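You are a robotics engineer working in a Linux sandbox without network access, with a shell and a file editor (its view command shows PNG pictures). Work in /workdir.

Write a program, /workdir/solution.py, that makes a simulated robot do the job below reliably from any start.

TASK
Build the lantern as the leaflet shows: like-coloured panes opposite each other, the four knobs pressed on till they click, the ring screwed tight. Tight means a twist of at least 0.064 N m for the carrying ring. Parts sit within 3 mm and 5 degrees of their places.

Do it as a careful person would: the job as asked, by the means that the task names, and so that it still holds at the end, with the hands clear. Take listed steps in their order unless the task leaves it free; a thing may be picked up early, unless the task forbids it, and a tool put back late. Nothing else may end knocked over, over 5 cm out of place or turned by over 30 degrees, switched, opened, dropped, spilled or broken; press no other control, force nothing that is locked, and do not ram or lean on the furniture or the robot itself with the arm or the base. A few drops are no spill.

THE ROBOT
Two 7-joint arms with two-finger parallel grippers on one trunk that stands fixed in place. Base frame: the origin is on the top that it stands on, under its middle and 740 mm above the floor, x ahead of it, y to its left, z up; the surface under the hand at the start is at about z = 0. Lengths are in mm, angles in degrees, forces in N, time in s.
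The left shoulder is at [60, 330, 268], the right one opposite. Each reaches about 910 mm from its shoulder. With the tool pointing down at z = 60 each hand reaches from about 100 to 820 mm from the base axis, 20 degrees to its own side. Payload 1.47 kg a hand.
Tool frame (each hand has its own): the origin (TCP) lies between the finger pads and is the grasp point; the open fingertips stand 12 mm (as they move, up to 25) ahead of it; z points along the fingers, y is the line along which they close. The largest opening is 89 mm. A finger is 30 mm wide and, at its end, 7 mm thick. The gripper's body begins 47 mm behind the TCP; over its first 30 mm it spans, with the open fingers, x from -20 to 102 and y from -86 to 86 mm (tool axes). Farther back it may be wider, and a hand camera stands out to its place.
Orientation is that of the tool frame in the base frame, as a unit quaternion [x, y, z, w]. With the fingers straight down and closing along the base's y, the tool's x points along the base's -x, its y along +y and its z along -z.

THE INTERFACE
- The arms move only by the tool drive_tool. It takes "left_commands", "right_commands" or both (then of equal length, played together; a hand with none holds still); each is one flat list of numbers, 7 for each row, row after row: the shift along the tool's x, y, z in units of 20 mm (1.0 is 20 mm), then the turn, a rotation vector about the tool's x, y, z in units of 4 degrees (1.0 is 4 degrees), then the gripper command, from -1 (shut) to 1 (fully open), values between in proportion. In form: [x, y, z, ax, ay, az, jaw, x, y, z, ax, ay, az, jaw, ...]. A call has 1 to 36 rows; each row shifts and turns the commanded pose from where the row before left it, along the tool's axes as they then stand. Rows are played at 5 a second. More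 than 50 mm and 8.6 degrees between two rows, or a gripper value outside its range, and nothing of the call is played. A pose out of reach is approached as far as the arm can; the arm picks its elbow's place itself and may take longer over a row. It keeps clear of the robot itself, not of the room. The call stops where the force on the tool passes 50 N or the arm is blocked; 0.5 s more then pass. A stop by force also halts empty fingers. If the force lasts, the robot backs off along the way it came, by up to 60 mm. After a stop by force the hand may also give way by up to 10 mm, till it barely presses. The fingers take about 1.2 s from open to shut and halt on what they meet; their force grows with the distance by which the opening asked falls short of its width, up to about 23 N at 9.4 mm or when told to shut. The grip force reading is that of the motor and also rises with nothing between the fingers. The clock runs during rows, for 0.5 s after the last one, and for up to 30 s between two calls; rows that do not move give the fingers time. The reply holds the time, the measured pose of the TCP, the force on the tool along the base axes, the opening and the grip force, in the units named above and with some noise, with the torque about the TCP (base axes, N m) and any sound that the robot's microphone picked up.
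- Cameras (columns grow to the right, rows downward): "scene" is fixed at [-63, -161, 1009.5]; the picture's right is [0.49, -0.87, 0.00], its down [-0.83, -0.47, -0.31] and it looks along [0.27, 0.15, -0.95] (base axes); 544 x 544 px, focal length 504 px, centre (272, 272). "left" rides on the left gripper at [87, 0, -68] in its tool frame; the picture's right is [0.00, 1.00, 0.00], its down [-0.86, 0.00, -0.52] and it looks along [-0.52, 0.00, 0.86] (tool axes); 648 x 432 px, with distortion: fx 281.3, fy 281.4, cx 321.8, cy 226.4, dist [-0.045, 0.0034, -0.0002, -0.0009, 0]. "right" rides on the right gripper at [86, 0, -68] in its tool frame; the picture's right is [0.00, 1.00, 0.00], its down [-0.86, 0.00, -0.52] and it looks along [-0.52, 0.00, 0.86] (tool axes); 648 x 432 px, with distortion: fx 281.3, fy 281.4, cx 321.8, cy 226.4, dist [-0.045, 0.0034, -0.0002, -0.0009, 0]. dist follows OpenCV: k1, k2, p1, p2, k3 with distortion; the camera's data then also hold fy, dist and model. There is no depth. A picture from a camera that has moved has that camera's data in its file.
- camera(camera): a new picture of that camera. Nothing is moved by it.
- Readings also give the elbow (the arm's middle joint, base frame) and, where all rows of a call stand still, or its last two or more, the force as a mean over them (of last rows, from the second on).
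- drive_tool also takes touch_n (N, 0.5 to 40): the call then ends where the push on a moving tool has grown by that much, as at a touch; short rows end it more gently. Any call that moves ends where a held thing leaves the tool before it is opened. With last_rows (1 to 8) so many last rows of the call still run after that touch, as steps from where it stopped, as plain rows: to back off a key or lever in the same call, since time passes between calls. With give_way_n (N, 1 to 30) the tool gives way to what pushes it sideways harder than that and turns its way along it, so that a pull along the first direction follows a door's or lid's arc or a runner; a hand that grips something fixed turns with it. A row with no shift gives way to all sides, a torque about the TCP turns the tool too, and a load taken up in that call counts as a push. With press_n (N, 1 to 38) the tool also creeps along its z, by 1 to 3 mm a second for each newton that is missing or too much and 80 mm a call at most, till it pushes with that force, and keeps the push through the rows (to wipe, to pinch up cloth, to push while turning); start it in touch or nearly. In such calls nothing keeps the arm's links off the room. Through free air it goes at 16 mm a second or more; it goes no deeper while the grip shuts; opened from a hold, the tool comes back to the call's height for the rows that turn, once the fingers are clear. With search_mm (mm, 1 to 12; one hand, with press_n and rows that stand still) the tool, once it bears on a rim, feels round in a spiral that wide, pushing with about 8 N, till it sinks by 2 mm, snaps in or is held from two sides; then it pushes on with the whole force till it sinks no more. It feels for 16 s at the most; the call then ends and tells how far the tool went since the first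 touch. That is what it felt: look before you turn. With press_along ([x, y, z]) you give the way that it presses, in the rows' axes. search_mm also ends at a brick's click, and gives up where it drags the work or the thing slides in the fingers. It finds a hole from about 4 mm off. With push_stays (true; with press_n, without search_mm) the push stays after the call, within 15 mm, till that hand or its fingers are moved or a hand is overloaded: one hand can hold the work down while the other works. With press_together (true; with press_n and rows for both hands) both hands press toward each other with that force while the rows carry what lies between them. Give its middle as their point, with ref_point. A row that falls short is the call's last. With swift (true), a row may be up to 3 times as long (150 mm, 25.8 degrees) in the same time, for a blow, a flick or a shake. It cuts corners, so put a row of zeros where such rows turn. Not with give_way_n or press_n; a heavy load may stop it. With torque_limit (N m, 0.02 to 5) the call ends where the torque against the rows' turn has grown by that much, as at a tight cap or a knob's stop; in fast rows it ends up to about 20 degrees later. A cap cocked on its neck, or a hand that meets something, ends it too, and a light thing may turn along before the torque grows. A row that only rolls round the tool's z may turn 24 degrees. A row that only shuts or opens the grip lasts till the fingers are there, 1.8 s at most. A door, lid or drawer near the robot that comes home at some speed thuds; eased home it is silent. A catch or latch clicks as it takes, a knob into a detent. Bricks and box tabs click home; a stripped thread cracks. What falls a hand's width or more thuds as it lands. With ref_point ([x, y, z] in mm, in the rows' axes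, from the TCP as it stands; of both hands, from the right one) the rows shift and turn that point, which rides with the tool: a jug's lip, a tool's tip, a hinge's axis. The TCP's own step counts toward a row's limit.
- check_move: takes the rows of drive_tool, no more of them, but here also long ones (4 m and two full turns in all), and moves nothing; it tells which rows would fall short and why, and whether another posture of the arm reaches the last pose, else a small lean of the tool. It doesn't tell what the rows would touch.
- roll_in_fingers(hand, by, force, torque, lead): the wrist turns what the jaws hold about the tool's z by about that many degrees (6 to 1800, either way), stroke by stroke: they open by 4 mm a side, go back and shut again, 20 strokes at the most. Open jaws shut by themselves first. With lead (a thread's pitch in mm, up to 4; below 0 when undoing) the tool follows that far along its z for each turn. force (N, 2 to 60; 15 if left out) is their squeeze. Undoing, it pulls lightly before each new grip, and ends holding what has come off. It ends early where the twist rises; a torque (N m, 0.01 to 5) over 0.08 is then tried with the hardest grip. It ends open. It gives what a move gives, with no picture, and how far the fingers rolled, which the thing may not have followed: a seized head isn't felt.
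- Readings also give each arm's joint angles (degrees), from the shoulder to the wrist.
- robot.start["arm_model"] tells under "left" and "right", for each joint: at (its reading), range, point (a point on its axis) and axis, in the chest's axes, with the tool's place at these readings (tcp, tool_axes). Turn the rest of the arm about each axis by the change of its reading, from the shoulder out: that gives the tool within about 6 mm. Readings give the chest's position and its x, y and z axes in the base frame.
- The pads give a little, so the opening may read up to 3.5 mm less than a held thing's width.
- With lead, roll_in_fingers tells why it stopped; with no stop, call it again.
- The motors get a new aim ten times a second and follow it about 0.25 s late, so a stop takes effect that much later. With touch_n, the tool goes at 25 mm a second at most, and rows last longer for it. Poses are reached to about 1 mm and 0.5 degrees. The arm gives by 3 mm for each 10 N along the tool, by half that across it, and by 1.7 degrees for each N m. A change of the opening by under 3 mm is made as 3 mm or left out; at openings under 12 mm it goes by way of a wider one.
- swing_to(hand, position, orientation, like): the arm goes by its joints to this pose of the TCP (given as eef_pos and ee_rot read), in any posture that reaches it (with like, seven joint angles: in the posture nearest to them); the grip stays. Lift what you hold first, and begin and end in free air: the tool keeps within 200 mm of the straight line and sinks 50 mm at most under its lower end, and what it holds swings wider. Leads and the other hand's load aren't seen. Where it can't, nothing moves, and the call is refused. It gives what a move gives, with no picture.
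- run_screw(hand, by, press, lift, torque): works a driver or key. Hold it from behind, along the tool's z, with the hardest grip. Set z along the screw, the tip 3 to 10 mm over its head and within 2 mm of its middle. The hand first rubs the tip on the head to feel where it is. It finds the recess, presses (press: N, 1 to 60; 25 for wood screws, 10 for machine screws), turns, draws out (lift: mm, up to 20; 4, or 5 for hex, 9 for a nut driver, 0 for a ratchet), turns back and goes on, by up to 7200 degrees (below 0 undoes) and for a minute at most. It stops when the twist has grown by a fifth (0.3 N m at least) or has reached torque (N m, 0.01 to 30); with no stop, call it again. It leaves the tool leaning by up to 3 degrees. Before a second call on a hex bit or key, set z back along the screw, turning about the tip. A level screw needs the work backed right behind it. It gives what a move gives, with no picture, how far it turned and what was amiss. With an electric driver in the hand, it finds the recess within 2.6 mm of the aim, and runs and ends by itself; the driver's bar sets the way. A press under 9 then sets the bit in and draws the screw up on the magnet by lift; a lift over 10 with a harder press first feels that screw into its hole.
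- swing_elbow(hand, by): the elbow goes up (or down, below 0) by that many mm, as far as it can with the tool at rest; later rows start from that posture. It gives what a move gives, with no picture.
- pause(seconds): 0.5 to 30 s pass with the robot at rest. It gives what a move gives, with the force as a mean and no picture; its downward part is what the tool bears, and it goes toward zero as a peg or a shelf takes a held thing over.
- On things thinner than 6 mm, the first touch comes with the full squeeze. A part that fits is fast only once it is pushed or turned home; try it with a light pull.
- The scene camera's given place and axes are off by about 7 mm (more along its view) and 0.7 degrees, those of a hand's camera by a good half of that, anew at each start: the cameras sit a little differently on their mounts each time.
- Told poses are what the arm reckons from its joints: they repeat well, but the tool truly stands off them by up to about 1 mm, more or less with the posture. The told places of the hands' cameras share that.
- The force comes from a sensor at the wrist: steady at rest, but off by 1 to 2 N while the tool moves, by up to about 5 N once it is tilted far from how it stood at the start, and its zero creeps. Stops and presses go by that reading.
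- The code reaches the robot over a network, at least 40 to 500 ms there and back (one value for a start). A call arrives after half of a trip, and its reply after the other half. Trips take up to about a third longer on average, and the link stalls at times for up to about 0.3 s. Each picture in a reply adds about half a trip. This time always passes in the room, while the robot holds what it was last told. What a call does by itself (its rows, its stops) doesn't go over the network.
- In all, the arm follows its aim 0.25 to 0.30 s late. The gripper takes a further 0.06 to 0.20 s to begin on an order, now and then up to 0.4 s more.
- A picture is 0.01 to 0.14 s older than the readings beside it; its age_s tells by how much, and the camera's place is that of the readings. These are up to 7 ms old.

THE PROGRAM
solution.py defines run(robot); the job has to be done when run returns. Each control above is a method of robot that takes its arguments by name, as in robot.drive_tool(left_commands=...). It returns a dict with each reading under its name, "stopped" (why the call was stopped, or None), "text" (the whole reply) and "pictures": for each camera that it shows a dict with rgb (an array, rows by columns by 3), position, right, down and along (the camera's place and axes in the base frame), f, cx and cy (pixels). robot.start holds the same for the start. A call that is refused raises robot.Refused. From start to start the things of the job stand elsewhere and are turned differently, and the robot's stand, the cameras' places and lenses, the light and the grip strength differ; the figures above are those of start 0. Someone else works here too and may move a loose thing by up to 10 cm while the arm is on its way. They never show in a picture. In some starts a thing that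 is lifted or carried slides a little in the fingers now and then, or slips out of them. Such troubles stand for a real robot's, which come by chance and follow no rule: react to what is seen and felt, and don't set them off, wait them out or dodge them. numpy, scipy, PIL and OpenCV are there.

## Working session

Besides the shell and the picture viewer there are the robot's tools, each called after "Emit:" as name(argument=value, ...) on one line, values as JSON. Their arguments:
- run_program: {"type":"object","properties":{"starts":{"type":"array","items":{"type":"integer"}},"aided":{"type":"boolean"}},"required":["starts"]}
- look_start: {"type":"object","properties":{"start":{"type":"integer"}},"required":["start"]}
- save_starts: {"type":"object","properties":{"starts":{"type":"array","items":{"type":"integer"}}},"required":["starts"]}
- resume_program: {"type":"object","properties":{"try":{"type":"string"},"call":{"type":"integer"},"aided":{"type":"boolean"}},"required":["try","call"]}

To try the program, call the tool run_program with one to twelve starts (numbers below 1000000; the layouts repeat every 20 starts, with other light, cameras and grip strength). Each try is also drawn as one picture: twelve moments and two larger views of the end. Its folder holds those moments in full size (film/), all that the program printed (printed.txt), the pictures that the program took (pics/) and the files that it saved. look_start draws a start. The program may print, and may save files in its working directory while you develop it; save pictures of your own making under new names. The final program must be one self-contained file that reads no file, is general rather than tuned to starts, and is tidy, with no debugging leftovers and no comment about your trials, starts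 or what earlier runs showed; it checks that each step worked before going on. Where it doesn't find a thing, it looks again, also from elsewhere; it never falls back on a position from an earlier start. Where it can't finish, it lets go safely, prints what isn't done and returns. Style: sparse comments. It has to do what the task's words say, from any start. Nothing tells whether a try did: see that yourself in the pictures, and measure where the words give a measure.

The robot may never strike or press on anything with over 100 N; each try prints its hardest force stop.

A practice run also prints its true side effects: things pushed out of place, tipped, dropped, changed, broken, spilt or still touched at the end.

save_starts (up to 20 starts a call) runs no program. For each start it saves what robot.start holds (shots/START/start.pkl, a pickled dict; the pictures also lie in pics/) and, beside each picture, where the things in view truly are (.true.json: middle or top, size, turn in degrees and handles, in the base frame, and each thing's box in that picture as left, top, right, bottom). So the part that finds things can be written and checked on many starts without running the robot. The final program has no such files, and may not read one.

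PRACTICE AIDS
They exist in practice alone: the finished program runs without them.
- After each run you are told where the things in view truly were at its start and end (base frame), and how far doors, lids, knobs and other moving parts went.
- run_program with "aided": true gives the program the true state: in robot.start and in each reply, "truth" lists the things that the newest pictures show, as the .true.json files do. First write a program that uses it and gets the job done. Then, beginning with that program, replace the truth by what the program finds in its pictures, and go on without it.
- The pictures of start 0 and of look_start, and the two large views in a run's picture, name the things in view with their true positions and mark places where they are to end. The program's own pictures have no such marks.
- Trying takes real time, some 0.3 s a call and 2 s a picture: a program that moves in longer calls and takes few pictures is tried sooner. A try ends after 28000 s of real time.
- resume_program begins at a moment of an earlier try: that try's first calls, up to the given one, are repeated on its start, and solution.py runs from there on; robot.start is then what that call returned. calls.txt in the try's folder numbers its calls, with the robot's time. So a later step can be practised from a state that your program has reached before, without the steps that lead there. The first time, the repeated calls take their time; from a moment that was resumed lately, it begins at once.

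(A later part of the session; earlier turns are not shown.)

```bash
cd /workdir; cat src/p5.py | sed -n 1,338p; ls runs | tail -20
```

```text
# ---------------------------------------------------------------- the table and what stands on it

FELT = 12
FELT_EDGES = rectangle((-114, 114), (-354, 354), FELT, 8)
POST_HOLES = [shift(70, 170 + 50 * i, 16) for i in range(4)]
PANE_SLOTS = [shift(40, -163 - 50 * i, 16.3) for i in range(4)]
ROOF_REST = shift(-50, 250, 20)
PEGS = [(85, -85)] + [(-63, -150 - 50 * i) for i in range(4)]
LEAFLET_LEAN = turn(y=28.7)
LEAFLET_EDGES = placed(LEAFLET_LEAN, np.vstack(
    [line((0, -210, 1), (0, 210, 1), 8)] + [line((0, y, 1), (0, y, 200), 8) for y in (-210, 210)]))
COUNTS = {BURNER: 1, KNOB: 4, RING: 1}
WORK_AREA = (40, 680), (-620, 680)


def from_above(views, material, z, step, boxes=()):
    """A material's map on one level: the mean over the pictures that show each place."""
    x, y = (np.arange(*limits, step) for limits in WORK_AREA)
    points = grid(x, y, [z]).reshape(len(x), len(y), 3)
    total, count = 0, 0
    for view in views:
        pixels = view.project(points)
        shown = view.inside(pixels) & (view.sample(view.map('dark'), pixels) < 0.5)
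        total = total + shown * view.sample(view.map(material), pixels)
        count = count + shown
    values = total / np.maximum(count, 1)
    for box in boxes:
        values[box.distance(points) < 0] = -1
    return values.astype(np.float32), points


def best_match(values, points, shape, radius, yaws):
    """The flat pose at which the weights shape(x, y) agree best with the map, and how well, up to 1."""
    step = points[1, 0, 0] - points[0, 0, 0]
    side = np.arange(-(radius // step), radius // step + 1) * step
    best = -np.inf, None
    for yaw in yaws:
        weights = shape(*moved(turn(z=-yaw), grid(side, side, [0])).T[:2]).reshape(len(side), -1).astype(np.float32)
        match = cv2.filter2D(values, -1, weights / np.abs(weights).sum(), borderType=cv2.BORDER_CONSTANT)
        at = np.unravel_index(np.argmax(match), match.shape)
        if match[at] > best[0]:
            best = match[at], flat(*points[at][:2], 0, yaw)
    return best[1], best[0]


def framed(half_x, half_y, band):
    def shape(x, y):
        out = np.maximum(np.abs(x) - half_x, np.abs(y) - half_y)
        return (out < 0) * 1.0 - (out >= 0) * (out < band)
    return shape


def find_tray(views):
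    pose, match = best_match(*from_above(views, 'felt', FELT, 4), framed(114, 354, 20), 400, range(-16, 17))
    pose, matched = fit_pose(views, FELT_EDGES, pose, [6, 6, 0.01, 0.01, 0.01, 1], (4, 3, 2, 2))
    if match < 0.2 or matched < 0.08:
        raise Failed('the tray is not seen')
    return pose


def find_leaflet(views):
    def front(x, y):
        return (np.abs(y) < 210) * (np.abs(x) < 14) * np.sign(x) - (np.abs(np.abs(y) - 220) < 10) * (np.abs(x - 5) < 5)

    pose, match = best_match(*from_above(views, 'white', 0, 3), front, 240, range(-24, 25))
    if match < 0.3:
        return None
    return fit_pose(views, LEAFLET_EDGES, pose, [5, 15, 0.01, 0.01, 0.01, 2], (10, 6, 4, 2))[0]


def four_holes(view, place):
    """The flat pose near a place at which one picture shows dark holes at the four corners, and how clearly."""
    side = span(-100, 100, 1)
    points = (grid(side, side, [0]) + place).reshape(len(side), len(side), 3)
    pixels = view.project(points)
    light = np.log(view.sample(view.image, pixels)[..., 1] + 4)
    holes = cv2.morphologyEx(light, cv2.MORPH_BLACKHAT, np.ones((15, 15), np.uint8)).clip(0, 0.5) * view.inside(pixels)
    holes = cv2.GaussianBlur(holes.astype(np.float32), (0, 0), 2.5)
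    best = 0, np.eye(4)
    for yaw in np.arange(0, 90, 1.5):
        corners = np.round(moved(turn(z=yaw), [(43 * i, 43 * j, 0) for i, j in CORNERS])).astype(int)
        match = np.sort([holes[65 + x:136 + x, 65 + y:136 + y] for x, y, _ in corners], 0)[:3].mean(0)
        x, y = np.unravel_index(np.argmax(match), match.shape)
        if match[x, y] > best[0]:
            best = match[x, y], flat(*points[65 + x, 65 + y], yaw)
    return best[1], best[0]


def fit_plate(views, place, edges, height):
    """Fits the plinth's or the roof's top plate, which may lie tilted over the tray's edge."""
    fits = []
    for view in views:
        pose, clarity = four_holes(view, place)
        if clarity > 0.08:
            ray = (pose[:3, 3] - view.origin) / (view.origin[2] - place[2])
            for drop in (0, 6, 12, 18):
                start = raised(shift(*ray * drop) @ pose, -height)
                start = fit_pose([view], edges, start, [4, 4, 3, 5, 5, 2], (4, 3, 2))[0]
                fits.append(fit_pose(views, edges, start, [3, 3, 4, 3, 3, 2], (4, 3, 2, 2)))
    return max(fits, key=lambda fit: fit[1], default=(None, 0))


class Scene:
    """What is known of the table: the tray, the leaflet and every part."""

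    def __init__(self, hands):
        self.tray = self.leaflet = None
        self.hands, self.parts, self.berth = hands, [], (100, 195)
        self.stand = [cylinder(np.eye(4), 62, 0, 230), cylinder(shift(-20), 60, 0, 1100)]
        self.bases = [cylinder(shift(*hand.base[:2]), 72, 0, 335) for hand in hands]

    def of(self, kind, *states):
        return [part for part in self.parts if part.kind is kind and (not states or part.state in states)]

    def small_parts(self):
        return [part for kind in SMALL for part in self.of(kind, 'loose')]

    def standing(self, without=()):
        return [part for part in self.parts if part.state not in ('held', 'lost') and part not in without]

    def backdrop(self):
        return [] if self.leaflet is None else [Box(self.leaflet @ LEAFLET_LEAN, (0, 150), (-210, 210), (0, 302))]

    def furniture(self):
        boxes = self.stand + self.bases + self.backdrop()
        if self.tray is not None:
            boxes += [Box(self.tray, (-5, 85), (-335, -141), (0, 32)), Box(self.tray, (55, 85), (149, 346), (0, 32))]
            boxes += [Box(self.tray, (-100, 0), (y - 5, y + 5), (0, 20)) for y in (225, 275)]
            boxes += [cylinder(self.tray @ shift(*peg), 2.5, 0, 24) for peg in PEGS]
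        return boxes

    def ground(self):
        tray = [] if self.tray is None else [Box(self.tray, (-120, 120), (-360, 360), (-20, FELT))]
        return tray + [block(np.eye(4), 2000, -500, 0)]

    def things(self, without=()):
        return self.furniture() + [box for part in self.standing(without) for box in part.boxes()]

    def other_arm(self, hand):
        """The other arm's shoulder, and all of that arm while it holds a part out."""
        others = [other for other in self.hands if hand and other.name != hand.name]
        return [box for other in others for box in [cylinder(shift(*other.base[:2]), *self.berth, 340)]
                + (other.boxes() if other.offering else [])]

    def obstacles(self, without=(), hand=None):
        return self.ground() + self.things(without) + self.other_arm(hand)

    def arm_room(self, hand, joints):
        """By how much the forearm and wrist stay clear in these postures; the robot itself may be passed more closely."""
        middles, radii = hand.arm.balls(joints)
        others = [box for box in self.ground() + self.things() if box not in self.stand + self.bases]
        return min(clearance(middles, radii, others, 10), clearance(middles, radii * 0 + 45, self.stand + self.other_arm(hand), 10))

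    def later(self, kind, site):
        """The scene as it will be when a small part's turn has come, with a wide berth round the other arm."""
        later = copy(self)
        later.berth = 122, 0
        if kind is BURNER:
            later.parts = self.standing(self.of(PLINTH)) + [Part(PLINTH, site)]
        else:
            later.parts = self.of(KNOB, 'loose') + self.of(RING, 'loose') + [Part(LANTERN, site)]
        return later

    def height(self):
        return max([140] + [moved(part.pose, part.kind.points)[:, 2].max() for part in self.standing()])

    def from_edge(self, place):
        """How far a place lies outside the tray's edge; below 0 on the tray."""
        x, y, _ = np.abs(moved(inverse(self.tray), place))
        return max(x - 120, y - 360)

    def level(self, place):
        return FELT if self.from_edge(place) < 0 else 0

    def stock_racks(self):
        for kind, places in ((POST, POST_HOLES), (PANE, PANE_SLOTS), (ROOF, [ROOF_REST])):
            self.parts += [Part(kind, self.tray @ place, state='racked') for place in places]

    def find_plate(self, views, kind):
        """The pose of the plinth or the roof, or None."""
        edges, height = (PLINTH_EDGES, PLINTH_HEIGHT) if kind is PLINTH else (ROOF_EDGES, 3)
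        others = [block(part.pose, 75, -100, 100) for part in self.standing(self.of(kind)) if part.kind in (PLINTH, ROOF)]
        values, points = from_above(views, 'brass', FELT + height, 2, others + self.furniture() * (kind is PLINTH))
        pose, match = best_match(values, points, framed(57, 57, 24), 116, range(0, 90, 6))
        place = pose[:3, 3] + UP * (FELT + height + 8 * (kind is ROOF))
        pose, matched = fit_plate(self.best_views(views, place, self.of(kind))[:3], place, edges, height)
        log(kind.name, match, matched, pose is not None and ps(pose))  #D
        return pose if match > 0.3 and matched > 0.3 else None

    def best_views(self, views, place, without=()):
        """The pictures that show a place, those from the most nearly above and most freely first."""
        around, boxes = np.vstack([circle(10, 4, 6), circle(22, 4, 6)]) + place, self.things(without)
        seen = [(view.shows(around, boxes).mean(), view) for view in views]
        rank = [(length(view.origin - place) / share ** 2, view) for share, view in seen if share > 0.4]
        return [view for _, view in sorted(rank, key=lambda entry: entry[0])]

    def evidence(self, view, without=()):
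        """Maps of where a picture shows loose brass or copper; 0 where a known thing is in the way."""
        known = self.backdrop() + [box for part in self.standing(without) for box in part.boxes()]
        known += [] if any(part.kind in SMALL for part in without) else self.bases
        shown = ~view.hidden(known, 2.5) & ~view.hidden(view.fingers(), 0)
        border = view.hidden([Box(self.tray, (x, x), (-357, 357), (11, 11)) for x in (-117, 117)]
                             + [Box(self.tray, (-117, 117), (y, y), (11, 11)) for y in (-357, 357)], 3.5)
        brass = np.where(border, ramp(view.map('gold'), 0.6, 1.0) - 0.4, view.map('brass'))
        return {'brass': brass * shown, 'copper': view.map('copper') * shown, 'green': view.map('green') * shown}

    def find_small(self, views, without=()):
        """The small parts in the pictures that are not yet known, the clearest first."""
        maps = {view: self.evidence(view, without) for view in views}
        found = []
        for material in ('copper', 'brass'):
            tried = []
            for place in spots({view: maps[view][material] for view in views}):
                pair = self.best_views(views, place, without)[:2]
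                if (not pair or any(length(place - other) < 12 for other in tried)
                        or any(box.distance(place) < 5 for part in found for box in part.boxes())):
                    continue
                tried.append(place)
                best = None
                for kind in (KNOB, RING) if material == 'brass' else (BURNER,):
                    patches = [Patch(view, kind, place, maps[view][material], 12 + kind.half.max()) for view in pair]
                    part = self.identify(patches, place)
                    if part is not None and (best is None or part.score > 1.3 * best.score):
                        best = part
                found += [best] if best else []
        return distinct(found)

    def traces(self, view, part):
        """Maps of the brass and the glass that a picture may show of a post or a pane, from 0 to 1."""
        maps, colour = self.evidence(view, [part]), 'copper' if part.red else 'green'
        plates = [plate for plate in self.standing() if plate.kind in (PLINTH, ROOF)]
        tops = [block(plate.pose, 54, 0, 1) if plate.kind is ROOF else block(plate.pose, 54, 37, 38) for plate in plates]
        on_top = view.hidden(tops, 0) & ~view.hidden(self.things(plates + [part])[len(self.furniture()):] + view.fingers(), 2)
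        ridges = ramp(np.abs(cv2.Laplacian(np.log(view.image[..., 1] + 4), -1, ksize=3)), 0.05, 0.3)
        brass = np.where(on_top, 2 * ramp(cv2.GaussianBlur(ridges, (0, 0), 2), 0.2, 0.6) - 1, maps['brass'])
        coloured = [box for other in self.standing([part]) if other.kind in (PANE, BURNER) for box in other.boxes()]
        glass = np.where(view.map(colour) * ~view.hidden(coloured + self.backdrop() + self.bases + view.fingers(), 2.5) > 0,
                         view.map(colour), maps[colour])
        glass = cv2.morphologyEx(glass, cv2.MORPH_CLOSE, np.ones((5, 5), np.uint8))
        return np.interp(np.dstack([brass, glass]), (-1, 0, 1), (0, 0.15, 1)).astype(np.float32)

    def find_long(self, views, part, place):
        """The likeliest pose of a fallen post or pane and its match; it is sought around a place, if one is given."""
        limits = WORK_AREA if place is None else [(at - 200, at + 200) for at in place[:2]]
        places = grid(*[span(*limit, 5) for limit in limits], span(4, 104 if place is not None else 164, 10))
        pose = hunt({view: self.traces(view, part) for view in views}, part.kind, places)
        views = sorted(views, key=lambda view: length(view.origin - moved(pose, part.kind.middle)))[:5]
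        boxes = self.things([part])
        fits = [fit_long(views, part.kind, pose, boxes)] + ([seek_standing(views, part.pose, boxes)] if part.kind is POST else [])
        fits = [(pose, matched * all(box.distance(moved(pose, part.kind.middle)) > 0 for box in boxes)) for pose, matched in fits]
        pose, matched = max(fits, key=lambda fit: fit[1])
        log('  found', part.kind.name, ps(pose), 'matched %.2f' % matched)  #D
        corners = moved(pose, part.kind.points)
        pose = raised(pose, max(0, self.level(corners.mean(0)) - corners[:, 2].min()) * (abs(pose[2, 2]) < 0.05))
        # A pane looks the same either way up; its foot is taken to be the end that is nearer to where it fell.
        other = pose @ shift(z=93) @ turn(x=180)
        if part.kind is PANE and (tilt(other) < 45 or tilt(pose) > 45 and length((other - part.pose)[:2, 3]) < length((pose - part.pose)[:2, 3])):
            pose = other
        return pose, matched

    def take_stock(self, views):
        """Gives the small parts that are lost or not yet known the places where the pictures show them."""
        found = self.find_small(views)
        for kind, count in COUNTS.items():
            self.parts += [Part(kind, None, state='lost') for _ in range(count - len(self.of(kind)))]
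            for part, seen in zip(self.of(kind, 'lost'), [part for part in found if part.kind is kind]):
                part.pose, part.leaning, part.state = seen.pose, seen.leaning, 'loose'
                tlog(views, part)  #D

    def tell_colours(self, views):
        """Marks the two redder panes as red."""
        def redness(pane):
            points, boxes = moved(pane.pose, grid(span(-26, 26, 3), [0], span(30, 82, 3))), self.things([pane])
            values = [view.sample(view.map('red'), view.project(points))[0][view.shows(points, boxes)] for view in views
                      if abs(moved(inverse(pane.pose), view.origin)[1]) > 60]
            if not sum(map(len, values)):
                raise Failed('a pane is not seen')
            log('  redness', np.mean(np.concatenate(values)))  #D
            return np.mean(np.concatenate(values))

        for pane in sorted(self.of(PANE), key=redness)[2:]:
            pane.red = True

    def identify(self, patches, place):
        """The part as the patches show it, or None."""
        kind = patches[0].kind
        near_edge = abs(self.from_edge(place)) < 14 + 2 * kind.half.max()
        levels = (0, FELT) if near_edge and len(patches) > 1 else (self.level(place),)
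        fits = [refine(patches, guess.pose, False) for level in levels for guess in guesses(patches[0], place, level, False)[:2]]
        part = max(fits, key=merit)
        if min(patch.fill(part.pose) for patch in patches) < 0.15 * (not near_edge):
            return None
        floor = self.level(part.middle)
        sunk = abs(moved(part.pose, kind.points)[:, 2].min() - floor) > 3
        starts = [part] + guesses(patches[0], place, 0 if near_edge else floor, True)[:3]
        free = max((refine(patches, start.pose, True) for start in starts), key=lambda fit: fit.score)
        flat_score = part.score  #D
        if len(patches) > 1 and (sunk or free.score > 1.1 * part.score):
            part, part.leaning = free, True
        fill, contrast = np.mean([(patch.fill(part.pose), patch.contrast(part.pose)) for patch in patches], 0)
        log('  ident', kind.name, part.middle, ps(part.pose)[-20:], 'lean', part.leaning, '%.0f/%.0f fill %.2f con %.2f' % (flat_score, free.score, fill, contrast))  #D
        filled = fill > (0.2 if kind is BURNER else 0.5)
        return part if filled and contrast > 0.8 and -4 < part.middle[2] - floor < 45 else None


def spots(maps):
    """Places where the pictures agree that the material lies on the table or the tray, the strongest first."""
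    x, y = (np.arange(*limits, 2) for limits in WORK_AREA)
    best = np.full((len(x), len(y)), -1.0)
    heights = np.zeros(best.shape)
    for z in (8, 20, 30):
        points = grid(x, y, [z]).reshape(len(x), len(y), 3)
        total, count = 0, 0.3
        for view, values in maps.items():
            pixels = view.project(points)
            weight = view.inside(pixels) * (view.origin[2] / length(points - view.origin)) ** 6
            seen = view.sample(values, pixels)
            total, count = total + weight * seen, count + weight * np.abs(seen)
        blobs = cv2.GaussianBlur(total / count, (0, 0), 2)
        heights[blobs > best] = z
        best = np.maximum(best, blobs)
    found = []
    while best.max() > 0.1 and len(found) < 40:
        i, j = np.unravel_index(np.argmax(best), best.shape)
        found.append(np.array([x[i], y[j], heights[i, j]]))
        cv2.circle(best, (int(j), int(i)), 7, -1, -1)
    return found


def distinct(parts):
    """The best of each group of sightings that overlap."""
    kept = []
    for part in sorted(parts, key=lambda part: -part.score):
        if all(min(box.distance(part.middle) for box in other.boxes()) > 4 for other in kept):
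            kept.append(part)
    return kept


025_start154
025_start155
025_start158
025_start159
026_start140
026_start143
026_start145
026_start148
027_start140
027_start143
027_start145
027_start148
027_start155
027_start159
027_start161
027_start162
027_start164
027_start166
027_start169
027_start177
```

```bash
cd /workdir; head -c 9000 runs/027_start164/log.txt
```

```text
STEP survey @0
  pic 001_fingers
    2.0 l [371.5 276.1 316.6] e [0. 0. 0.] F [0.  0.1 0. ] Tz 0.0 op 35.5 
  pic 002_fingers
fingers 0.796875 [ 7.4  0.7 -0.1 -0.3  0.2  0.3]
  pic 003_fingers
    5.0 r [455.6 -79.9 273.5] e [ 0.1  0.  -0.1] F [0.  0.  0.1] Tz 0.0 op 36.0 
  pic 004_fingers
fingers 0.9609375 [-0.6  1.5 -7.9 -0.1  0.   0.2]
 route left cost 2.7 (250.0 119.1 217.2 | yaw -90.0 tilt 149.0 dir -90) [ 24. -56.   5. 166.  37.  60. -79.]
    7.8 r [ 248.8 -540.5  399.7] e [-1.2 -0.5 -0.3] F [0.  0.1 0. ] Tz 0.0 op 36.0 {'swing': [-17.0, -38.0, -19.0, 120.0, -11.0, 97.0, -153.0]}
   10.2 l [250.1 118.9 227.1] e [ 0.1 -0.2 -0.1] F [0. 0. 0.] Tz -0.01 op 35.5 {'swing': [24.0, -56.0, 5.0, 166.0, 37.0, 60.0, -79.0]}
   12.2 l [250.1 118.9 227.1] e [ 0.1 -0.2 -0.1] F [ 0.1 -0.1 -0.2] Tz -0.01 op 88.8 
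   13.3 l [250.  119.7 216.8] e [ 0.   0.6 -0.4] F [ 0.1 -0.1  0. ] Tz -0.01 op 88.8 
  pic 005_sweep
 route left cost 2.0 (250.0 289.1 217.2 | yaw -90.0 tilt 149.0 dir -90) [ -28.  -57.    3.  162.   30.   90. -121.]
   15.8 l [249.9 289.1 217.1] e [-0.1 -0.  -0.1] F [ 0.3 -0.3 -0.1] Tz -0.02 op 88.8 
  pic 006_sweep
 route left cost 0.8 (250.0 459.1 217.2 | yaw -90.0 tilt 149.0 dir -90) [ -53.  -28.   -1.  144.   18.   90. -147.]
   18.4 l [249.2 459.5 216.9] e [-0.8  0.4 -0.3] F [ 0.3  0.  -0.3] Tz -0.02 op 88.8 
  pic 007_sweep
 route left cost 0.5 (410.0 459.1 217.2 | yaw -90.0 tilt 149.0 dir -90) [ -35.   -5.   -0.  124.   25.   81. -134.]
   21.3 l [410.7 459.6 217.6] e [0.7 0.5 0.4] F [ 0.1 -0.2  0. ] Tz -0.02 op 88.8 
  pic 008_sweep
 route left cost 0.8 (410.0 289.1 217.2 | yaw -90.0 tilt 149.0 dir -90) [ -11.  -19.   -1.  140.   32.   70. -116.]
   23.9 l [409.  289.1 217.1] e [-1.  -0.  -0.1] F [0.2 0.  0. ] Tz -0.03 op 88.8 
  pic 009_sweep
 route left cost 0.6 (410.0 119.1 217.2 | yaw -90.0 tilt 149.0 dir -90) [ 19. -18.  -1. 141.  37.  53. -94.]
   26.5 l [410.5 119.2 216.9] e [ 0.5  0.1 -0.3] F [ 0.3  0.  -0.2] Tz -0.02 op 88.8 
  pic 010_sweep
 route right cost 4.3 (250.0 -119.1 217.2 | yaw 90.0 tilt 149.0 dir 90) [ 24. -56.   5. 166.  37.  60. -79.]
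   27.8 l [409.8 119.4 226.6] e [-0.2  0.3 -0.6] F [ 0.2 -0.1 -0.2] Tz -0.02 op 88.8 
   30.2 l [249.6 540.4 400.3] e [-0.4  0.4  0.3] F [ 0.3 -0.1  0. ] Tz 0.0 op 88.8 {'swing': [-17.0, -38.0, -19.0, 120.0, -11.0, 97.0, -153.0]}
   32.6 r [ 249.7 -119.   226.9] e [-0.3  0.1 -0.3] F [-1.  -0.8 -0.6] Tz -0.07 op 36.0 {'swing': [24.0, -56.0, 5.0, 166.0, 37.0, 60.0, -79.0]}
   34.5 r [ 249.9 -119.3  226.9] e [-0.1 -0.2 -0.3] F [-1.  -0.7 -0.7] Tz -0.07 op 88.8 
   35.6 r [ 250.3 -119.3  216.9] e [ 0.3 -0.2 -0.3] F [-1.  -0.5 -0.5] Tz -0.06 op 88.8 
  pic 011_sweep
 route right cost 2.0 (250.0 -289.1 217.2 | yaw 90.0 tilt 149.0 dir 90) [ -28.  -57.    3.  162.   30.   90. -121.]
   38.3 r [ 247.6 -291.2  215.9] e [-2.4 -2.1 -1.3] F [-1.  -0.5 -0.5] Tz -0.07 op 88.8 
  pic 012_sweep
 route right cost 0.8 (250.0 -459.1 217.2 | yaw 90.0 tilt 149.0 dir 90) [ -53.  -28.   -1.  144.   18.   90. -147.]
   40.9 r [ 249.1 -460.3  216. ] e [-0.9 -1.2 -1.2] F [-1.1 -0.4 -0.7] Tz -0.08 op 88.8 
  pic 013_sweep
 route right cost 0.5 (410.0 -459.1 217.2 | yaw 90.0 tilt 149.0 dir 90) [ -35.   -5.   -0.  124.   25.   81. -134.]
   43.5 r [ 410.1 -459.4  217.9] e [ 0.1 -0.3  0.7] F [-1.3 -0.6 -0.5] Tz -0.09 op 88.8 
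  pic 014_sweep
 route right cost 0.8 (410.0 -289.1 217.2 | yaw 90.0 tilt 149.0 dir 90) [ -11.  -19.   -1.  140.   32.   70. -116.]
   46.1 r [ 408.7 -289.3  217. ] e [-1.3 -0.2 -0.2] F [-1.3 -0.7 -0.5] Tz -0.1 op 88.8 
  pic 015_sweep
 route right cost 0.6 (410.0 -119.1 217.2 | yaw 90.0 tilt 149.0 dir 90) [ 19. -18.  -1. 141.  37.  53. -94.]
   48.8 r [ 409.1 -119.4  217.1] e [-0.9 -0.3 -0.1] F [-1.2 -0.3 -0.6] Tz -0.09 op 88.8 
  pic 016_sweep
plinth 0.609646 0.800314465408805 (233.1 163.3 12.0 | yaw 37.2 tilt 0.3 dir -111)
 route right cost 0.4 (234.0 162.2 145.3 | yaw 135.0 tilt 172.0 dir 135) [ 68.   9.   0. 112.   9.  56. -72.]
   55.5 r [ 410.2 -120.1  228.1] e [ 0.2 -1.   0.9] F [-1.  -0.4 -0.8] Tz -0.08 op 88.8 
   57.0 r [233.  162.2 193.8] e [-1.   0.  -0.2] F [-0.1 -0.1  0.1] Tz -0.01 op 88.8 {'swing': [68.0, 9.0, 0.0, 112.0, 9.0, 56.0, -72.0]}
   58.6 r [233.5 162.4 145.4] e [-0.5  0.2  0.1] F [ 0.2 -0.3  0. ] Tz 0.0 op 88.8 
  pic 017_view
 route right cost 1.1 (234.0 164.2 145.3 | yaw -135.0 tilt 172.0 dir -135) [  61.   18.    9.   99.    1.   71. -155.]
   62.5 r [235.9 165.  146.3] e [1.9 0.8 1. ] F [ 0.6 -0.1  0.2] Tz -0.02 op 88.8 
  pic 018_view
 route right cost 1.2 (232.0 162.2 145.3 | yaw 45.0 tilt 172.0 dir 45) [ 72.   7.  -0. 117.  -5.  50.  30.]
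   64.0 r [235.2 166.9 194.6] e [1.2 2.7 0.6] F [0.5 0.  0.3] Tz -0.01 op 88.8 
   68.5 r [232.  161.7 194.3] e [-0.  -0.5  0.3] F [-0.4 -0.2 -0.2] Tz -0.01 op 88.8 {'swing': [72.0, 7.0, -0.0, 117.0, -5.0, 50.0, 30.0]}
   70.0 r [232.  161.8 145.2] e [-0.  -0.4 -0.1] F [-0.4 -0.2 -0.3] Tz 0.0 op 88.8 
  pic 019_view
plinth 0.8628266 0.5471698113207547 (232.0 160.3 10.2 | yaw 37.2 tilt 1.6 dir -178)
calibrated right 0.8345410628019324 [ 0.6  1.4 -6.8 -0.2 -0.9  0.2] (232.3 160.2 12.2 | yaw 37.3 tilt 0.8 dir 131)
 route left cost 2.7 (233.3 160.6 145.5 | yaw 180.0 tilt 172.0 dir 180) [  40.  -40.    0.  156.    5.   71. -142.]
   74.4 r [230.4 162.5 194.7] e [-1.6  0.3  0.7] F [-0.5 -0.1 -0.4] Tz -0.01 op 88.8 
   78.9 r [ 249.8 -540.2  399.5] e [-0.2 -0.2 -0.5] F [ 0.2 -0.1 -0.1] Tz 0.0 op 88.8 {'swing': [-17.0, -38.0, -19.0, 120.0, -11.0, 97.0, -153.0]}
   80.9 l [233.2 160.8 193.3] e [-0.1  0.2 -0.7] F [ 0.3  0.3 -0.1] Tz 0.01 op 88.8 {'swing': [40.0, -40.0, 0.0, 156.0, 5.0, 71.0, -142.0]}
   82.5 l [233.3 160.7 145. ] e [-0.   0.1 -0.5] F [0.3 0.2 0.1] Tz 0.01 op 88.8 
  pic 020_view
 route left cost 5.1 (231.9 162.0 145.5 | yaw -90.0 tilt 172.0 dir -90) [ 37. -54.   2. 165.   9.  64. -55.]
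   86.5 l [232.3 161.6 145.7] e [ 0.4 -0.4  0.2] F [0.3 0.2 0.2] Tz -0.02 op 88.8 
  pic 021_view
 route left cost 5.5 (230.9 159.6 145.5 | yaw 45.0 tilt 172.0 dir 45) [ 53. -47.  -1. 160.  -9.  68. 101.]
   88.0 l [231.8 162.4 194.2] e [-0.1  0.4  0.2] F [ 0.1  0.2 -0.2] Tz -0.01 op 88.8 
   92.2 l [231.2 159.8 194.2] e [0.3 0.2 0.2] F [0.3 0.3 0. ] Tz 0.0 op 88.8 {'swing': [53.0, -47.0, -1.0, 160.0, -9.0, 68.0, 101.0]}
   93.8 l [230.6 160.  145.5] e [-0.3  0.4  0. ] F [0.4 0.3 0.2] Tz -0.01 op 88.8 
  pic 022_view
plinth 0.8612991 0.7672955974842768 (232.4 162.2 12.9 | yaw 37.2 tilt 0.4 dir 165)
calibrated left 0.7644927536231884 [ 7.4  0.4 -0.5 -0.4  0.3  0.3] (232.4 162.3 12.8 | yaw 37.1 tilt 0.3 dir 171)
  redness 1.4426026
  redness 1.44237
  redness 0.19820623
  redness -0.14144391
  ident burner [350.2  21.3  28. ] 93.1 tilt 0.0 dir 0) lean False 1176/1176 fill 0.99 con 1.75
  ident knob [ 273.1 -251.2   20. ]  tilt 87.0 dir -113) lean False 339/345 fill 0.99 con 1.61
  ident ring [ 267.  -256.9    8.2] tilt 139.3 dir -133) lean True 162/237 fill 0.53 con 1.06
  ident knob [201.    1.9   8. ] 2 tilt 87.0 dir 111) lean False 311/312 fill 0.98 con 1.71
  ident ring [208.5  -7.7  -3. ]  tilt 145.8 dir -58) lean True 88/185 fill 0.46 con 1.04
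  ident knob [ 206.2 -161.8    8. ] 7 tilt 87.0 dir 169) lean False 267/267 fill 0.92 con 1.61
  ident ring [ 211.8 -160.4   -9.8] 1 tilt 165.5 dir 12) lean True 20/114 fill 0.28 con 0.92
  ident knob [449.6 279.6  20. ] 7 tilt 87.0 dir -42) lean False 180/180 fill 0.86 con 0.83
  ident ring [451.9 266.6  15.2]  tilt 113.3 dir -74) lean True 161/322 fill 0.89 con 1.14
  ident knob [ 456.3 -245.2   20. ] .5 tilt 87.0 dir 82) lean False 166/177 fill 0.80 con 1.02
  ident knob [ 374.1 -219.    29.5] 5.0 tilt 61.0 dir 5) lean True 36/40 fill 0.32 con 0.29
  ident ring [ 374.7 -220.1   28.2]  tilt 70.1 dir -168) lean True 38/68 fill 0.32 con 0.37
  ident knob [ 365.1 -218.8   20. ] 4 tilt 87.0 dir 178) lean False 36/40 fill 0.31 con 0.33
  ident ring [ 370.5 -221.9   44.3] tilt 141.7 dir -173) lean True 37/72 fill 0.28 con 0.35
  loose burner at [350.2  21.3  28. ] tilt 0 dir 0 TRUE d [ 1.2 -2.7  0. ] tilt 0 yaw 111.0
  loose knob at [ 273.1 -251.2   20. ] tilt 87 dir -113 TRUE d [-0.9 -4.2  0. ] tilt 87 yaw 145.0
  loose knob at [201.    1.9   8. ] tilt 87 dir 111 TRUE d [ 1.  -1.1  0. ] tilt 87 yaw -158.0
  loose knob at [ 206.2 -161.8    8. ] tilt 87 dir 169 TRUE d [-0.8 -5.8  0. ] tilt 87 yaw -100.0
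  loose knob at [ 456.3 -245.2   20. ] tilt 87 dir 82 TRUE d [-1.7 -6.2  0. ] tilt 87 yaw 180.0
  loose ring LEAN at [451.9 266.6  15.2] tilt 113 dir -74 TRUE d [-0.1 -0.4  0.2] tilt 110 yaw 37.0
tray (335.7 93.0 0.0 | yaw 1.7 tilt 0.0 dir -175) leaflet (509.4 154.7 0.0 | yaw 3.7 tilt 0.0 dir 119)
STEP plan @94
SITE (294.0 151.9 12.0 | yaw 1.7 tilt 0.0 dir -175) plinth (232.4 162.3 12.8 | yaw 37.1 tilt 0.3 dir 171)
STEP tidy plinth @94
TIDY knob [201.    1.9   8. ]
 route left cost 0.3 (193.7 1.9 89.5 | yaw -0.0 tilt 172.0 dir -0) [ 72. -22.   0. 145.  -9.  55.  77.]
  126.3 l [194.3   0.3  89.8] e [ 0.6 -1.6  0.3] F [0.2 0.2 0.3] Tz -0.01 op 88.8 
  pic 023_view
 route left cost 1
```

```bash
cd /workdir; grep -n "set_plinth" runs/027_start164/log.txt | head -3; awk '/STEP set_plinth/{f=1} f' runs/027_start164/log.txt | cut -c1-170 | head -90; grep -n "PLINTH\|dig" src/p4.py src/p6.py
```

```text
146:STEP set_plinth @164
160:STEP set_plinth @171
189:STEP set_plinth @171
STEP set_plinth @164
 route right cost 2.5 (232.1 162.3 75.4 | yaw -157.9 tilt 179.7 dir -9) [  71.   11.   -0.  108.   -0.   61. -131.]
  167.5 l [250.3  31.7 207.8] e [0.5 0.4 0.3] F [0.2 0.  0.1] Tz 0.0 op 40.0 
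  170.8 l [249.9 540.5 400.4] e [-0.1  0.5  0.4] F [ 0.1 -0.1 -0.2] Tz 0.0 op 40.0 {'swing': [-17.0, -38.0, -19.0, 120.0, -11.0, 97.0, -153.0]}
  174.3 r [232.7 162.  202.5] e [ 0.6 -0.3  0.4] F [ 0.2 -0.1 -0.2] Tz -0.01 op 88.8 {'swing': [71.0, 11.0, -0.0, 108.0, -0.0, 61.0, -131.0]}
  176.8 r [232.7 161.9 202.5] e [ 0.6 -0.4  0.4] F [ 0.2 -0.1  0. ] Tz -0.01 op 54.8 
  178.4 r [232.2 161.9 125.3] e [ 0.1 -0.4 -0.1] F [ 0.2 -0.1  0.1] Tz 0.0 op 54.8 
  pic 026_grab_plinth
  sight plinth (231.5 160.5 12.7 | yaw 37.3 tilt 0.4 dir 178) matched 0.84
  loose plinth at [231.4 160.5  34.2] tilt 0 dir 178 TRUE d [-0.6 -2.5  0.2] tilt 0 yaw 37.0
  179.7 r [232.9 163.5 125.8] e [1.7 3.  0.4] F [ 0.2 -0.2  0. ] Tz -0.01 op 54.8 
  180.8 r [232.8 163.1 107.7] e [ 1.6  2.6 -0.2] F [ 0.3 -0.1  0.1] Tz 0.0 op 54.8 
  183.4 r [232.9 163.8  75.5] e [1.7 3.3 0.1] F [ 0.3 -0.3  0.1] Tz 0.0 op 54.8 {'touch_n': 5}
FAILED the fingers meet something on the way to the plinth
STEP set_plinth @171
 route right cost 0.4 (231.2 160.5 75.3 | yaw 172.3 tilt 179.6 dir -2) [  71.   11.   -0.  108.   -0.   61. -101.]
  187.5 r [232.5 163.4 126. ] e [1.3 2.9 0.6] F [ 0.4 -0.3 -0.3] Tz 0.0 op 54.8 
  188.7 r [233.8 164.6 202.7] e [1.7 2.3 0.6] F [ 0.  -0.3  0.4] Tz 0.0 op 54.8 
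  190.2 r [230.8 160.4 202.1] e [-0.4 -0.1  0. ] F [0.5 0.1 0. ] Tz 0.0 op 54.8 {'swing': [71.0, 11.0, -0.0, 108.0, -0.0, 61.0, -101.0]}
  191.9 r [231.4 160.3 124.7] e [ 0.2 -0.2 -0.6] F [ 0.3  0.  -0.1] Tz 0.0 op 54.8 
  pic 027_grab_plinth
  sight plinth (231.8 160.9 12.8 | yaw 37.4 tilt 0.4 dir 177) matched 0.85
  loose plinth at [231.6 161.   34.3] tilt 0 dir 177 TRUE d [-0.4 -2.   0.3] tilt 0 yaw 37.0
  193.2 r [232.8 162.3 126.4] e [1.5 1.3 1.1] F [ 0.3 -0.1 -0.2] Tz 0.0 op 54.8 
  194.4 r [232.8 162.1 108.6] e [1.5 1.1 0.8] F [0.3 0.  0. ] Tz 0.0 op 54.8 
  197.1 r [232.8 162.1  76.3] e [1.5 1.1 1. ] F [ 0.  -0.1  0.1] Tz 0.0 op 54.8 {'touch_n': 5}
  199.9 r [233.4 161.8  80.2] e [2.1 0.8 4.9] F [0.5 0.7 0. ] Tz -0.01 op 0.0  stopped in row 1 (right hand): the held thing left the tool
  200.8 r [233.5 161.7  80.5] e [ 0.1 -0.1  0.3] F [0.5 0.  0. ] Tz 0.0 op 0.0 
  202.6 r [233.5 161.8  80.5] e [0.1 0.  0.3] F [ 0.5 -0.1  0.1] Tz 0.0 op 54.0 
FAILED the fingers missed the plinth
STEP search plinth @171
 route right cost 0.3 (193.7 161.0 207.2 | yaw 180.0 tilt 172.0 dir 180) [  71.   10.    0.  106.    8.   66. -112.]
  206.4 r [193.3 161.  207.3] e [-0.4  0.   0.1] F [0.3 0.2 0. ] Tz -0.01 op 54.0 
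  208.2 r [193.3 161.  207.1] e [-0.4  0.  -0.1] F [ 0.4 -0.1  0.2] Tz 0.0 op 88.8 
  pic 028_view
 route right cost 0.9 (231.6 198.9 207.2 | yaw 90.0 tilt 172.0 dir 90) [ 71.  11.   0. 107.   3.  54. -21.]
  212.2 r [232.9 200.1 207.6] e [1.3 1.2 0.4] F [ 0.  -0.2  0. ] Tz 0.0 op 88.8 
  pic 029_view
 route right cost 1.8 (269.6 161.0 207.2 | yaw -0.0 tilt 172.0 dir -0) [ 70.  11.  -0. 107.  -9.  60.  74.]
  216.2 r [269.4 160.5 207. ] e [-0.2 -0.5 -0.2] F [-0.2 -0.4 -0.4] Tz 0.01 op 88.8 
  pic 030_view
plinth 0.808974 0.7594339622641509 (232.5 161.0 15.4 | yaw 37.3 tilt 0.4 dir -177)
  loose plinth at [232.4 161.   36.9] tilt 0 dir -177 TRUE d [ 0.4 -2.   2.9] tilt 0 yaw 37.0
STEP set_plinth @171
 route right cost 0.3 (232.1 161.0 78.0 | yaw -7.7 tilt 179.6 dir 3) [ 71.  11.  -0. 108.  -0.  61.  79.]
  222.5 r [229.9 162.2 128.1] e [-2.2  1.2  0.1] F [0.3 0.  0. ] Tz 0.0 op 88.8 
  224.0 r [229.9 162.2 128.1] e [-2.2  1.2  0.1] F [ 0.4  0.  -0.1] Tz 0.0 op 54.0 
  pic 031_grab_plinth
  sight plinth (232.7 161.5 13.3 | yaw 37.3 tilt 0.4 dir -174) matched 0.76
  loose plinth at [232.6 161.5  34.8] tilt 0 dir -174 TRUE d [ 0.6 -1.5  0.8] tilt 0 yaw 37.0
  225.3 r [230.4 162.6 128.2] e [-1.9  1.2  0.2] F [ 0.4  0.2 -0.2] Tz 0.0 op 54.0 
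  226.4 r [230.2 162.4 110.6] e [-2.1  1.   0.1] F [ 0.1 -0.1  0.2] Tz 0.0 op 54.0 
  228.9 r [230.8 163.1  79. ] e [-1.5  1.7  1. ] F [0.  0.  0.2] Tz 0.0 op 54.0 {'touch_n': 5}
  230.9 r [230.8 163.   79.2] e [-1.5  1.6  1.2] F [0.  0.1 0. ] Tz 0.0 op 0.0 
  231.8 r [230.8 163.1  79.3] e [-1.5  1.7  1.3] F [0.1 0.  0.2] Tz 0.0 op 0.0 
  233.8 r [230.5 162.9  79.1] e [-1.8  1.5  1.1] F [0.2 0.1 0. ] Tz -0.01 op 54.8 
FAILED the fingers missed the plinth
STEP search plinth @171
 route right cost 0.2 (270.5 161.5 207.2 | yaw -0.0 tilt 172.0 dir -0) [ 70.  11.  -0. 106.  -9.  60.  74.]
  236.7 r [269.4 163.  208.3] e [-1.1  1.5  1.1] F [ 0.   0.1 -0.4] Tz -0.01 op 54.8 
  238.2 r [268.6 162.9 208.1] e [-1.9  1.4  0.9] F [-0.1 -0.1 -0.3] Tz 0.01 op 88.8 
  pic 032_view
 route right cost 1.0 (232.6 199.4 207.2 | yaw 90.0 tilt 172.0 dir 90) [ 71.  12.   0. 106.   3.  54. -21.]
  242.1 r [230.3 200.2 207.1] e [-2.3  0.8 -0.1] F [ 0.  -0.2 -0.1] Tz 0.0 op 88.8 
  pic 033_view
 route right cost 1.8 (232.6 123.5 207.2 | yaw -90.0 tilt 172.0 dir -90) [ 80.  10. -11. 106.  -1.  72. 160.]
  243.4 r [232.4 198.1 217.3] e [-0.2 -1.3  0.1] F [-0.2  0.1 -0.2] Tz -0.02 op 88.8 
  247.9 r [232.1 123.9 217.3] e [-0.5  0.4  0.1] F [0.6 0.2 0. ] Tz -0.02 op 88.8 {'swing': [80.0, 10.0, -11.0, 106.0, -1.0, 72.0, 160.0]}
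  249.2 r [232.2 123.6 207. ] e [-0.4  0.1 -0.2] F [0.5 0.3 0.3] Tz -0.01 op 88.8 
  pic 034_view
plinth 0.80485237 0.8553459119496856 (232.2 161.4 15.2 | yaw 37.2 tilt 0.2 dir 162)
  loose plinth at [232.1 161.4  36.7] tilt 0 dir 162 TRUE d [ 0.1 -1.6  2.7] tilt 0 yaw 37.0
STEP set_plinth @171
 route right cost 0.3 (232.0 161.5 77.8 | yaw -67.8 tilt 179.8 dir -18) [ 71.  11.  -0. 108.  -0.  61. 139.]
  254.7 r [233.  164.8 127.9] e [1.  3.3 0.1] F [0.2 0.2 0.4] Tz 0.0 op 88.8 
  256.2 r [233.  164.6 127.7] e [ 1.   3.1 -0.1] F [0.1 0.1 0.3] Tz 0.01 op 54.8 
  pic 035_grab_plinth
  sight plinth (232.5 161.8 13.7 | yaw 37.4 tilt 0.2 dir 168) matched 0.76
  loose plinth at [232.4 161.8  35.2] tilt 0 dir 168 TRUE d [ 0.4 -1.2  1.2] tilt 0 yaw 37.0
  257.6 r [231.  163.5 127.7] e [-1.3  1.7 -0.1] F [0.4 0.1 0.2] Tz 0.0 op 54.8 
  258.7 r [230.8 163.8 110.5] e [-1.5  2.   0.2] F [0.2 0.2 0.3] Tz 0.0 op 54.8 
  261.3 r [231.  163.7  77.9] e [-1.3  1.9  0.1] F [ 0.3 -0.1  0.2] Tz 0.0 op 54.8 {'touch_n': 5}
  263.0 r [231.3 163.4  78.1] e [-1.   1.6  0.3] F [0.3 0.  0.2] Tz 0.0 op 0.0 
  263.9 r [231.3 163.6  78.4] e [-1.   1.8  0.6] F [0.2 0.1 0.3] Tz 0.0 op 0.0 
  265.9 r [230.9 163.7  78.1] e [-1.4  1.9  0.3] F [0.1 0.1 0.2] Tz 0.0 op 54.0 
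FAILED the fingers missed the plinth
STEP search plinth @171
 route right cost 0.3 (259.2 135.0 207.2 | yaw -45.0 tilt 172.0 dir -45) [ 70.  10.  -0. 106.  -8.  68. 118.]
  268.7 r [258.1 137.  208.1] e [-1.1  2.   0.9] F [ 0.   0.2 -0.2] Tz -0.01 op 54.0 
  270.3 r [258.  137.  207.9] e [-1.2  2.   0.7] F [ 0.2  0.2 -0.3] Tz -0.01 op 88.8 
src/p4.py:52:PLINTH = Kind('plinth', 'brass', [brick(64, 64, 0, 24), brick(56, 56, 24, 38)] + lathe([(38, 21), (43, 21)]),
src/p6.py:3:Grasp = namedtuple('Grasp', 'tool held width opening cost dig', defaults=[0])
src/p6.py:6:UPRIGHT = {PLINTH: (38.8, 41, 54), BURNER: (16, 42, 56), POST: (75, 14, 32), PANE: (56, 3, 22), ROOF: (42, 24, 44),
src/p6.py:18:        if part.kind is PLINTH:
src/p6.py:193:                load = () if part.kind is PLINTH or part.state == 'offered' else (part.kind, grasp.held)
```

```bash
cd /workdir; sed -n 1,215p src/p6.py
```

```text
# ---------------------------------------------------------------- grasps

Grasp = namedtuple('Grasp', 'tool held width opening cost dig', defaults=[0])

# A standing part: how far down its axis the fingertips go, its width there and the opening to come with.
UPRIGHT = {PLINTH: (38.8, 41, 54), BURNER: (16, 42, 56), POST: (75, 14, 32), PANE: (56, 3, 22), ROOF: (42, 24, 44),
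           KNOB: (7.5, 16, 28), RING: (23, 6, 26)}
# A lying part: the place on its axis to hold it by, its offset in the fingers and how far they reach past it.
# The first hold leaves the part's foot free, so that it can be fitted.
LYING = {BURNER: [(25, 0, 9)], KNOB: [(13, -7, 5.8)], RING: [(30, 0, 4.2), (6, 10, 5.5)]}


def upright_grasps(part):
    tip, width, opening = UPRIGHT[part.kind]
    grasps = []
    for lean in (0, 14, -14) if part.kind is ROOF else (0,):
        held = turn(x=180) @ shift(z=-fingertip(width)) @ turn(y=lean) @ shift(z=-tip)
        if part.kind is PLINTH:
            # The jaws seat best on the boss midway between the multiples of 30 degrees.
            ways = [(part.pose, held @ turn(z=yaw)) for yaw in range(15, 360, 30)]
        else:
            ways = [(part.pose @ turn(z=yaw), held) for yaw in range(0, 360, part.kind.period)]
        grasps += [Grasp(pose @ inverse(held), held, width, opening, abs(lean) / 3) for pose, held in ways]
    return grasps


def grasp_from_above(part, place, offset, depth, skew, lean, cant, slack, cost):
    frame = flat(*moved(part.pose, (0, 0, place)), heading(part.pose[:3, 2]) + 180 + skew)
    frame = frame @ turn(y=lean) @ turn(x=cant) @ DOWN @ shift(-offset)
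    x, y, z = moved(inverse(frame) @ part.pose, part.kind.points).T
    y = y[(np.abs(x) < 16) & (z < depth + 3)]
    width = np.ptp(y)
    tool = frame @ shift(0, y.min() + width / 2, depth - fingertip(width))
    return Grasp(tool, inverse(tool) @ part.pose, width, width + slack, cost)


def fitting_grasps(part):
    """Grasps in which the part can go straight to its seat, the best first."""
    if part.upright or part.kind not in SMALL:
        yield from upright_grasps(part)
    elif part.kind is BURNER:
        for cost, (lean, cant) in enumerate(product((-30, -15, -42, 0), (0, -12, 12))):
            yield grasp_from_above(part, *LYING[BURNER][0], 0, lean, cant, 14, cost)
    elif not part.leaning and abs(tilt(part.pose) - part.kind.lying[0]) < 10:
        for slack in (11, 6):
            yield grasp_from_above(part, *LYING[part.kind][0], 0, 0, 0, slack, 11 - slack)


@lru_cache(None)
def variations():
    """Ways of coming at a part, each with its cost, the plainest first."""
    skews = {0: 0, 22: 3.5, 45: 10, 68: 12, 90: 9, 112: 12, 135: 10, 158: 3.5}
    ways = product(skews, (0, 180), (0, 14, -14, 28, -28, 42, -42), (0, 14, -14), (0, 7, -7, 11, -11), (0, 2, 3.5), (11, 6))
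    return sorted((skews[skew] + abs(lean) / 7 + abs(cant) / 4 + offset ** 2 / 40 + less * 1.5 + (11 - slack) * 0.6,
                   skew - half_turn, lean, cant, offset, less, slack) for skew, half_turn, lean, cant, offset, less, slack in ways)


def grasps_clash(a, b):
    """Whether two hands would be in each other's way."""
    boxes = gripper_boxes(a.tool, a.width) + gripper_boxes(a.tool, a.opening)
    return any(room_along([b.tool], cloud_of(opening), boxes) < 3 for opening in (b.width, b.opening))


@lru_cache(None)
def crosswise_grasps(kind):
    """Grasps on a post or a pane that stands at the origin; those that leave its top free cost less."""
    model = Part(kind, np.eye(4))
    if kind is POST:
        width, openings, roll, places, depths = 14, (30, 21), 0, (50, 38, 62, 26, 75, 90), (5.5, 2)
    else:
        width, openings, roll, places, depths = 78, (89, 84), 90, (46, 32, 60), (9, 4.5, 0.3)
    ways = [(shift(z=35) @ turn(z=180) @ shift(z=-fingertip(UPRIGHT[kind][1])), *UPRIGHT[kind][1:], 2, 0)]
    for place, depth, opening, angle in product(places, depths, openings, range(-150, 151, 15)):
        sine, cosine = np.abs(np.sin(np.radians(angle))), np.abs(np.cos(np.radians(angle)))
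        if sine > 0.45 and (kind is POST or cosine < 0.01 + (depth > 1) * depth / 8):
            tool = flat(0, 0, place, roll) @ turn(y=angle) @ DOWN @ shift(z=(depth - 15.5 * cosine) / sine - fingertip(width))
            cost = abs(place - places[0]) / 8 + (depths[0] - depth) * 0.8 + (openings[0] - opening) * 0.7 + 4 * cosine + (angle > 0)
            ways.append((tool, width, opening, cost, 2.7 * (depth < 1)))
    grasps = [Grasp(tool, inverse(tool), *rest) for tool, *rest in ways if room_along([tool], cloud_of(rest[1]), model.boxes()) > 2]
    return [grasp._replace(cost=grasp.cost + 20 * all(grasps_clash(grasp, other) for other in upright_grasps(model))) for grasp in grasps]


def long_grasps(part):
    """Grasps on a fallen post or pane from above, the best first; a post rolls square as the fingers shut on it."""
    grasps = []
    for roll, grasp in product(range(0, 360, 15 if part.kind is POST else 180), crosswise_grasps(part.kind)):
        tool = part.pose @ turn(z=roll) @ grasp.tool
        if tilt(tool) > 125:
            grasps.append(grasp._replace(tool=tool, cost=grasp.cost + (180 - tilt(tool) + abs((roll + 45) % 90 - 45)) / 8))
    return sorted(grasps, key=lambda grasp: grasp.cost)


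def any_grasps(part):
    """Grasps that will do for laying the part down elsewhere or for handing it over, the best first."""
    if part.kind in LONG:
        yield from long_grasps(part)
        return
    if part.upright:
        yield from upright_grasps(part)
    for cost, skew, lean, cant, offset, less, slack in variations():
        for place, shifted, depth in LYING[part.kind]:
            by_socket = part.kind is RING and shifted
            aside = offset / 3 + shifted * np.cos(np.radians(skew)) if by_socket else offset
            grasp = grasp_from_above(part, place, aside, depth - less, skew, lean, cant, slack, cost)
            if grasp.width < 26 if by_socket else not (part.kind is RING and part.leaning and abs(skew) != 90):
                yield grasp


# ---------------------------------------------------------------- routes

Route = namedtuple('Route', 'hand top near goal joints cost grasp', defaults=[None])


def cloud_of(opening, kind=None, held=None):
    """The gripper's points in the tool frame, with those of its load."""
    points, room = gripper_cloud(round(opening))
    if kind is None:
        return points, room
    return np.vstack([points, moved(held, kind.cloud)]), np.r_[room, np.zeros(len(kind.cloud))]


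def room_along(poses, cloud, boxes, least=-np.inf):
    room = 40
    for pose in poses:
        room = clearance(moved(pose, cloud[0]), cloud[1], boxes, room, least)
        if room < least:
            break
    return room


def follow(scene, hand, joints, poses):
    """The posture in which the arm ends when it follows the poses from a posture, or None."""
    path = [joints]
    for pose in poses:
        reached = hand.arm.solve(pose, path[-1], 12)
        if not len(reached) or np.abs(reached[0] - path[-1]).max() > 40:
            return None
        path.append(reached[0])
    return path[-1] if scene.arm_room(hand, path[1:]) >= 0 else None


def plan_route(scene, hand, goal, opening, back, load=(), without=(), kind=None, least=0.8):
    """The way down from flying height to a pose by way of a pose near it, or None.

    load is (kind, pose in the tool frame); it is kept clear from the near pose up. kind is what the fingers come
    around: a small part may be, and a long one must be, approached along the tool's axis.
    """
    boxes = scene.obstacles(without, hand)
    bare, loaded = cloud_of(opening), cloud_of(opening, *load)
    room = room_along([goal], bare, boxes)
    postures = hand.postures(goal) if room >= least else []
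    axis, aloft = -goal[:3, 2], min(3, 2 * least + 1.4)
    inward = UP + 0.5 * turn(z=heading(np.array([340, 0]) - goal[:2, 3]))[:3, 0]
    ways = [(UP, UP)] + [(axis, UP), (axis, axis)] * bool(kind in SMALL and 0.5 < axis[2] < 0.99) + [(UP, inward)]
    if kind in LONG:
        ways = ways * bool(axis[2] > 0.99) + list(product([axis + aside * goal[:3, 0] for aside in (0, 0.3, -0.3)], (UP, inward)))
    for first, second in ways if postures else ():
        near = shift(*first * back) @ goal
        rise = max(10, scene.height() + 40 - moved(near, loaded[0])[:, 2].min())
        top = shift(*second * rise / second[2]) @ near
        if (room_along(along(goal, near, 12), bare, boxes, least) < least
                or room_along(along(near, top, 25), loaded, boxes, aloft) < aloft or room_along([top], loaded, boxes) < 12
                or first is not UP and room_along(along(goal, near, 12)[1:], loaded, boxes) < -2 * (kind in LONG)):
            continue
        for posture in postures[:3]:
            joints = follow(scene, hand, posture, through([goal, near, top], 60))
            if joints is not None and not hand.bars(goal, joints):
                cost = hand.arm.strain(posture)[0] + hand.effort(joints) + 2 * max(0, 2 - room)
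                return Route(hand, top, near, goal, joints, cost)
    return None


def easiest(routes, batch=6, shunned=()):
    """The routes that exist, sorted by their cost a few at a time; those like a shunned one come last."""
    def fresh(route):
        failures = sum(alike(route.goal, other.goal) for other in shunned)
        if failures:
            stale.append(route._replace(cost=route.cost + 10 * failures))
        return not failures

    stale, routes = [], filter(fresh, filter(None, routes))
    while some := list(islice(routes, batch)):
        yield from sorted(some, key=lambda route: route.cost)
    yield from sorted(stale, key=lambda route: route.cost)


def pick_routes(scene, hands, part, grasps, least=0.8):
    boxes = scene.obstacles([part])
    back = {POST: 64, PANE: 55, ROOF: 55}.get(part.kind, 50)
    for grasp in grasps:
        if all(room_along([grasp.tool], cloud_of(opening), boxes, least) >= least for opening in (grasp.width, grasp.opening)):
            for hand in hands:
                load = () if part.kind is PLINTH or part.state == 'offered' else (part.kind, grasp.held)
                route = plan_route(scene, hand, grasp.tool, grasp.opening, back, load, [part], part.kind, least)
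                if route:
                    yield route._replace(cost=route.cost + grasp.cost, grasp=grasp)


def pushes(scene, part):
    """Shifts along the ground that would bring a part more into the open, the best first."""
    boxes, points = scene.obstacles([part]), moved(part.pose, part.kind.cloud)
    cloud, least = cloud_of(min(86, 2 * part.kind.half.max() + 10)), min(0, clearance(points, np.zeros(len(points)), boxes)) - 1.5

    def possible(way):
        ahead = way / length(way)
        behind = part.middle + ahead * (((points - part.middle) @ ahead).min() - 12) + 10 * UP
        swept = np.vstack([points + way * share for share in span(0.1, 1, 0.1)])
        return min(box.distance(behind) for box in boxes) > 6 and clearance(swept, np.zeros(len(swept)), boxes) > least

    def freedom(way):
        place = part.middle + way
        tools = [flat(*place[:2], scene.level(place) + 9, yaw) @ turn(y=lean) @ DOWN @ shift(z=-fingertip(40))
                 for yaw in range(0, 360, 45) for lean in (0, 18, -18)]
        rooms = np.clip([room_along([tool], cloud, boxes) for tool in tools], -30, 4)
        return np.sort(rooms)[12:].mean() - length(place - (320, 0, 0)) / 150 - length(way) / 80
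```

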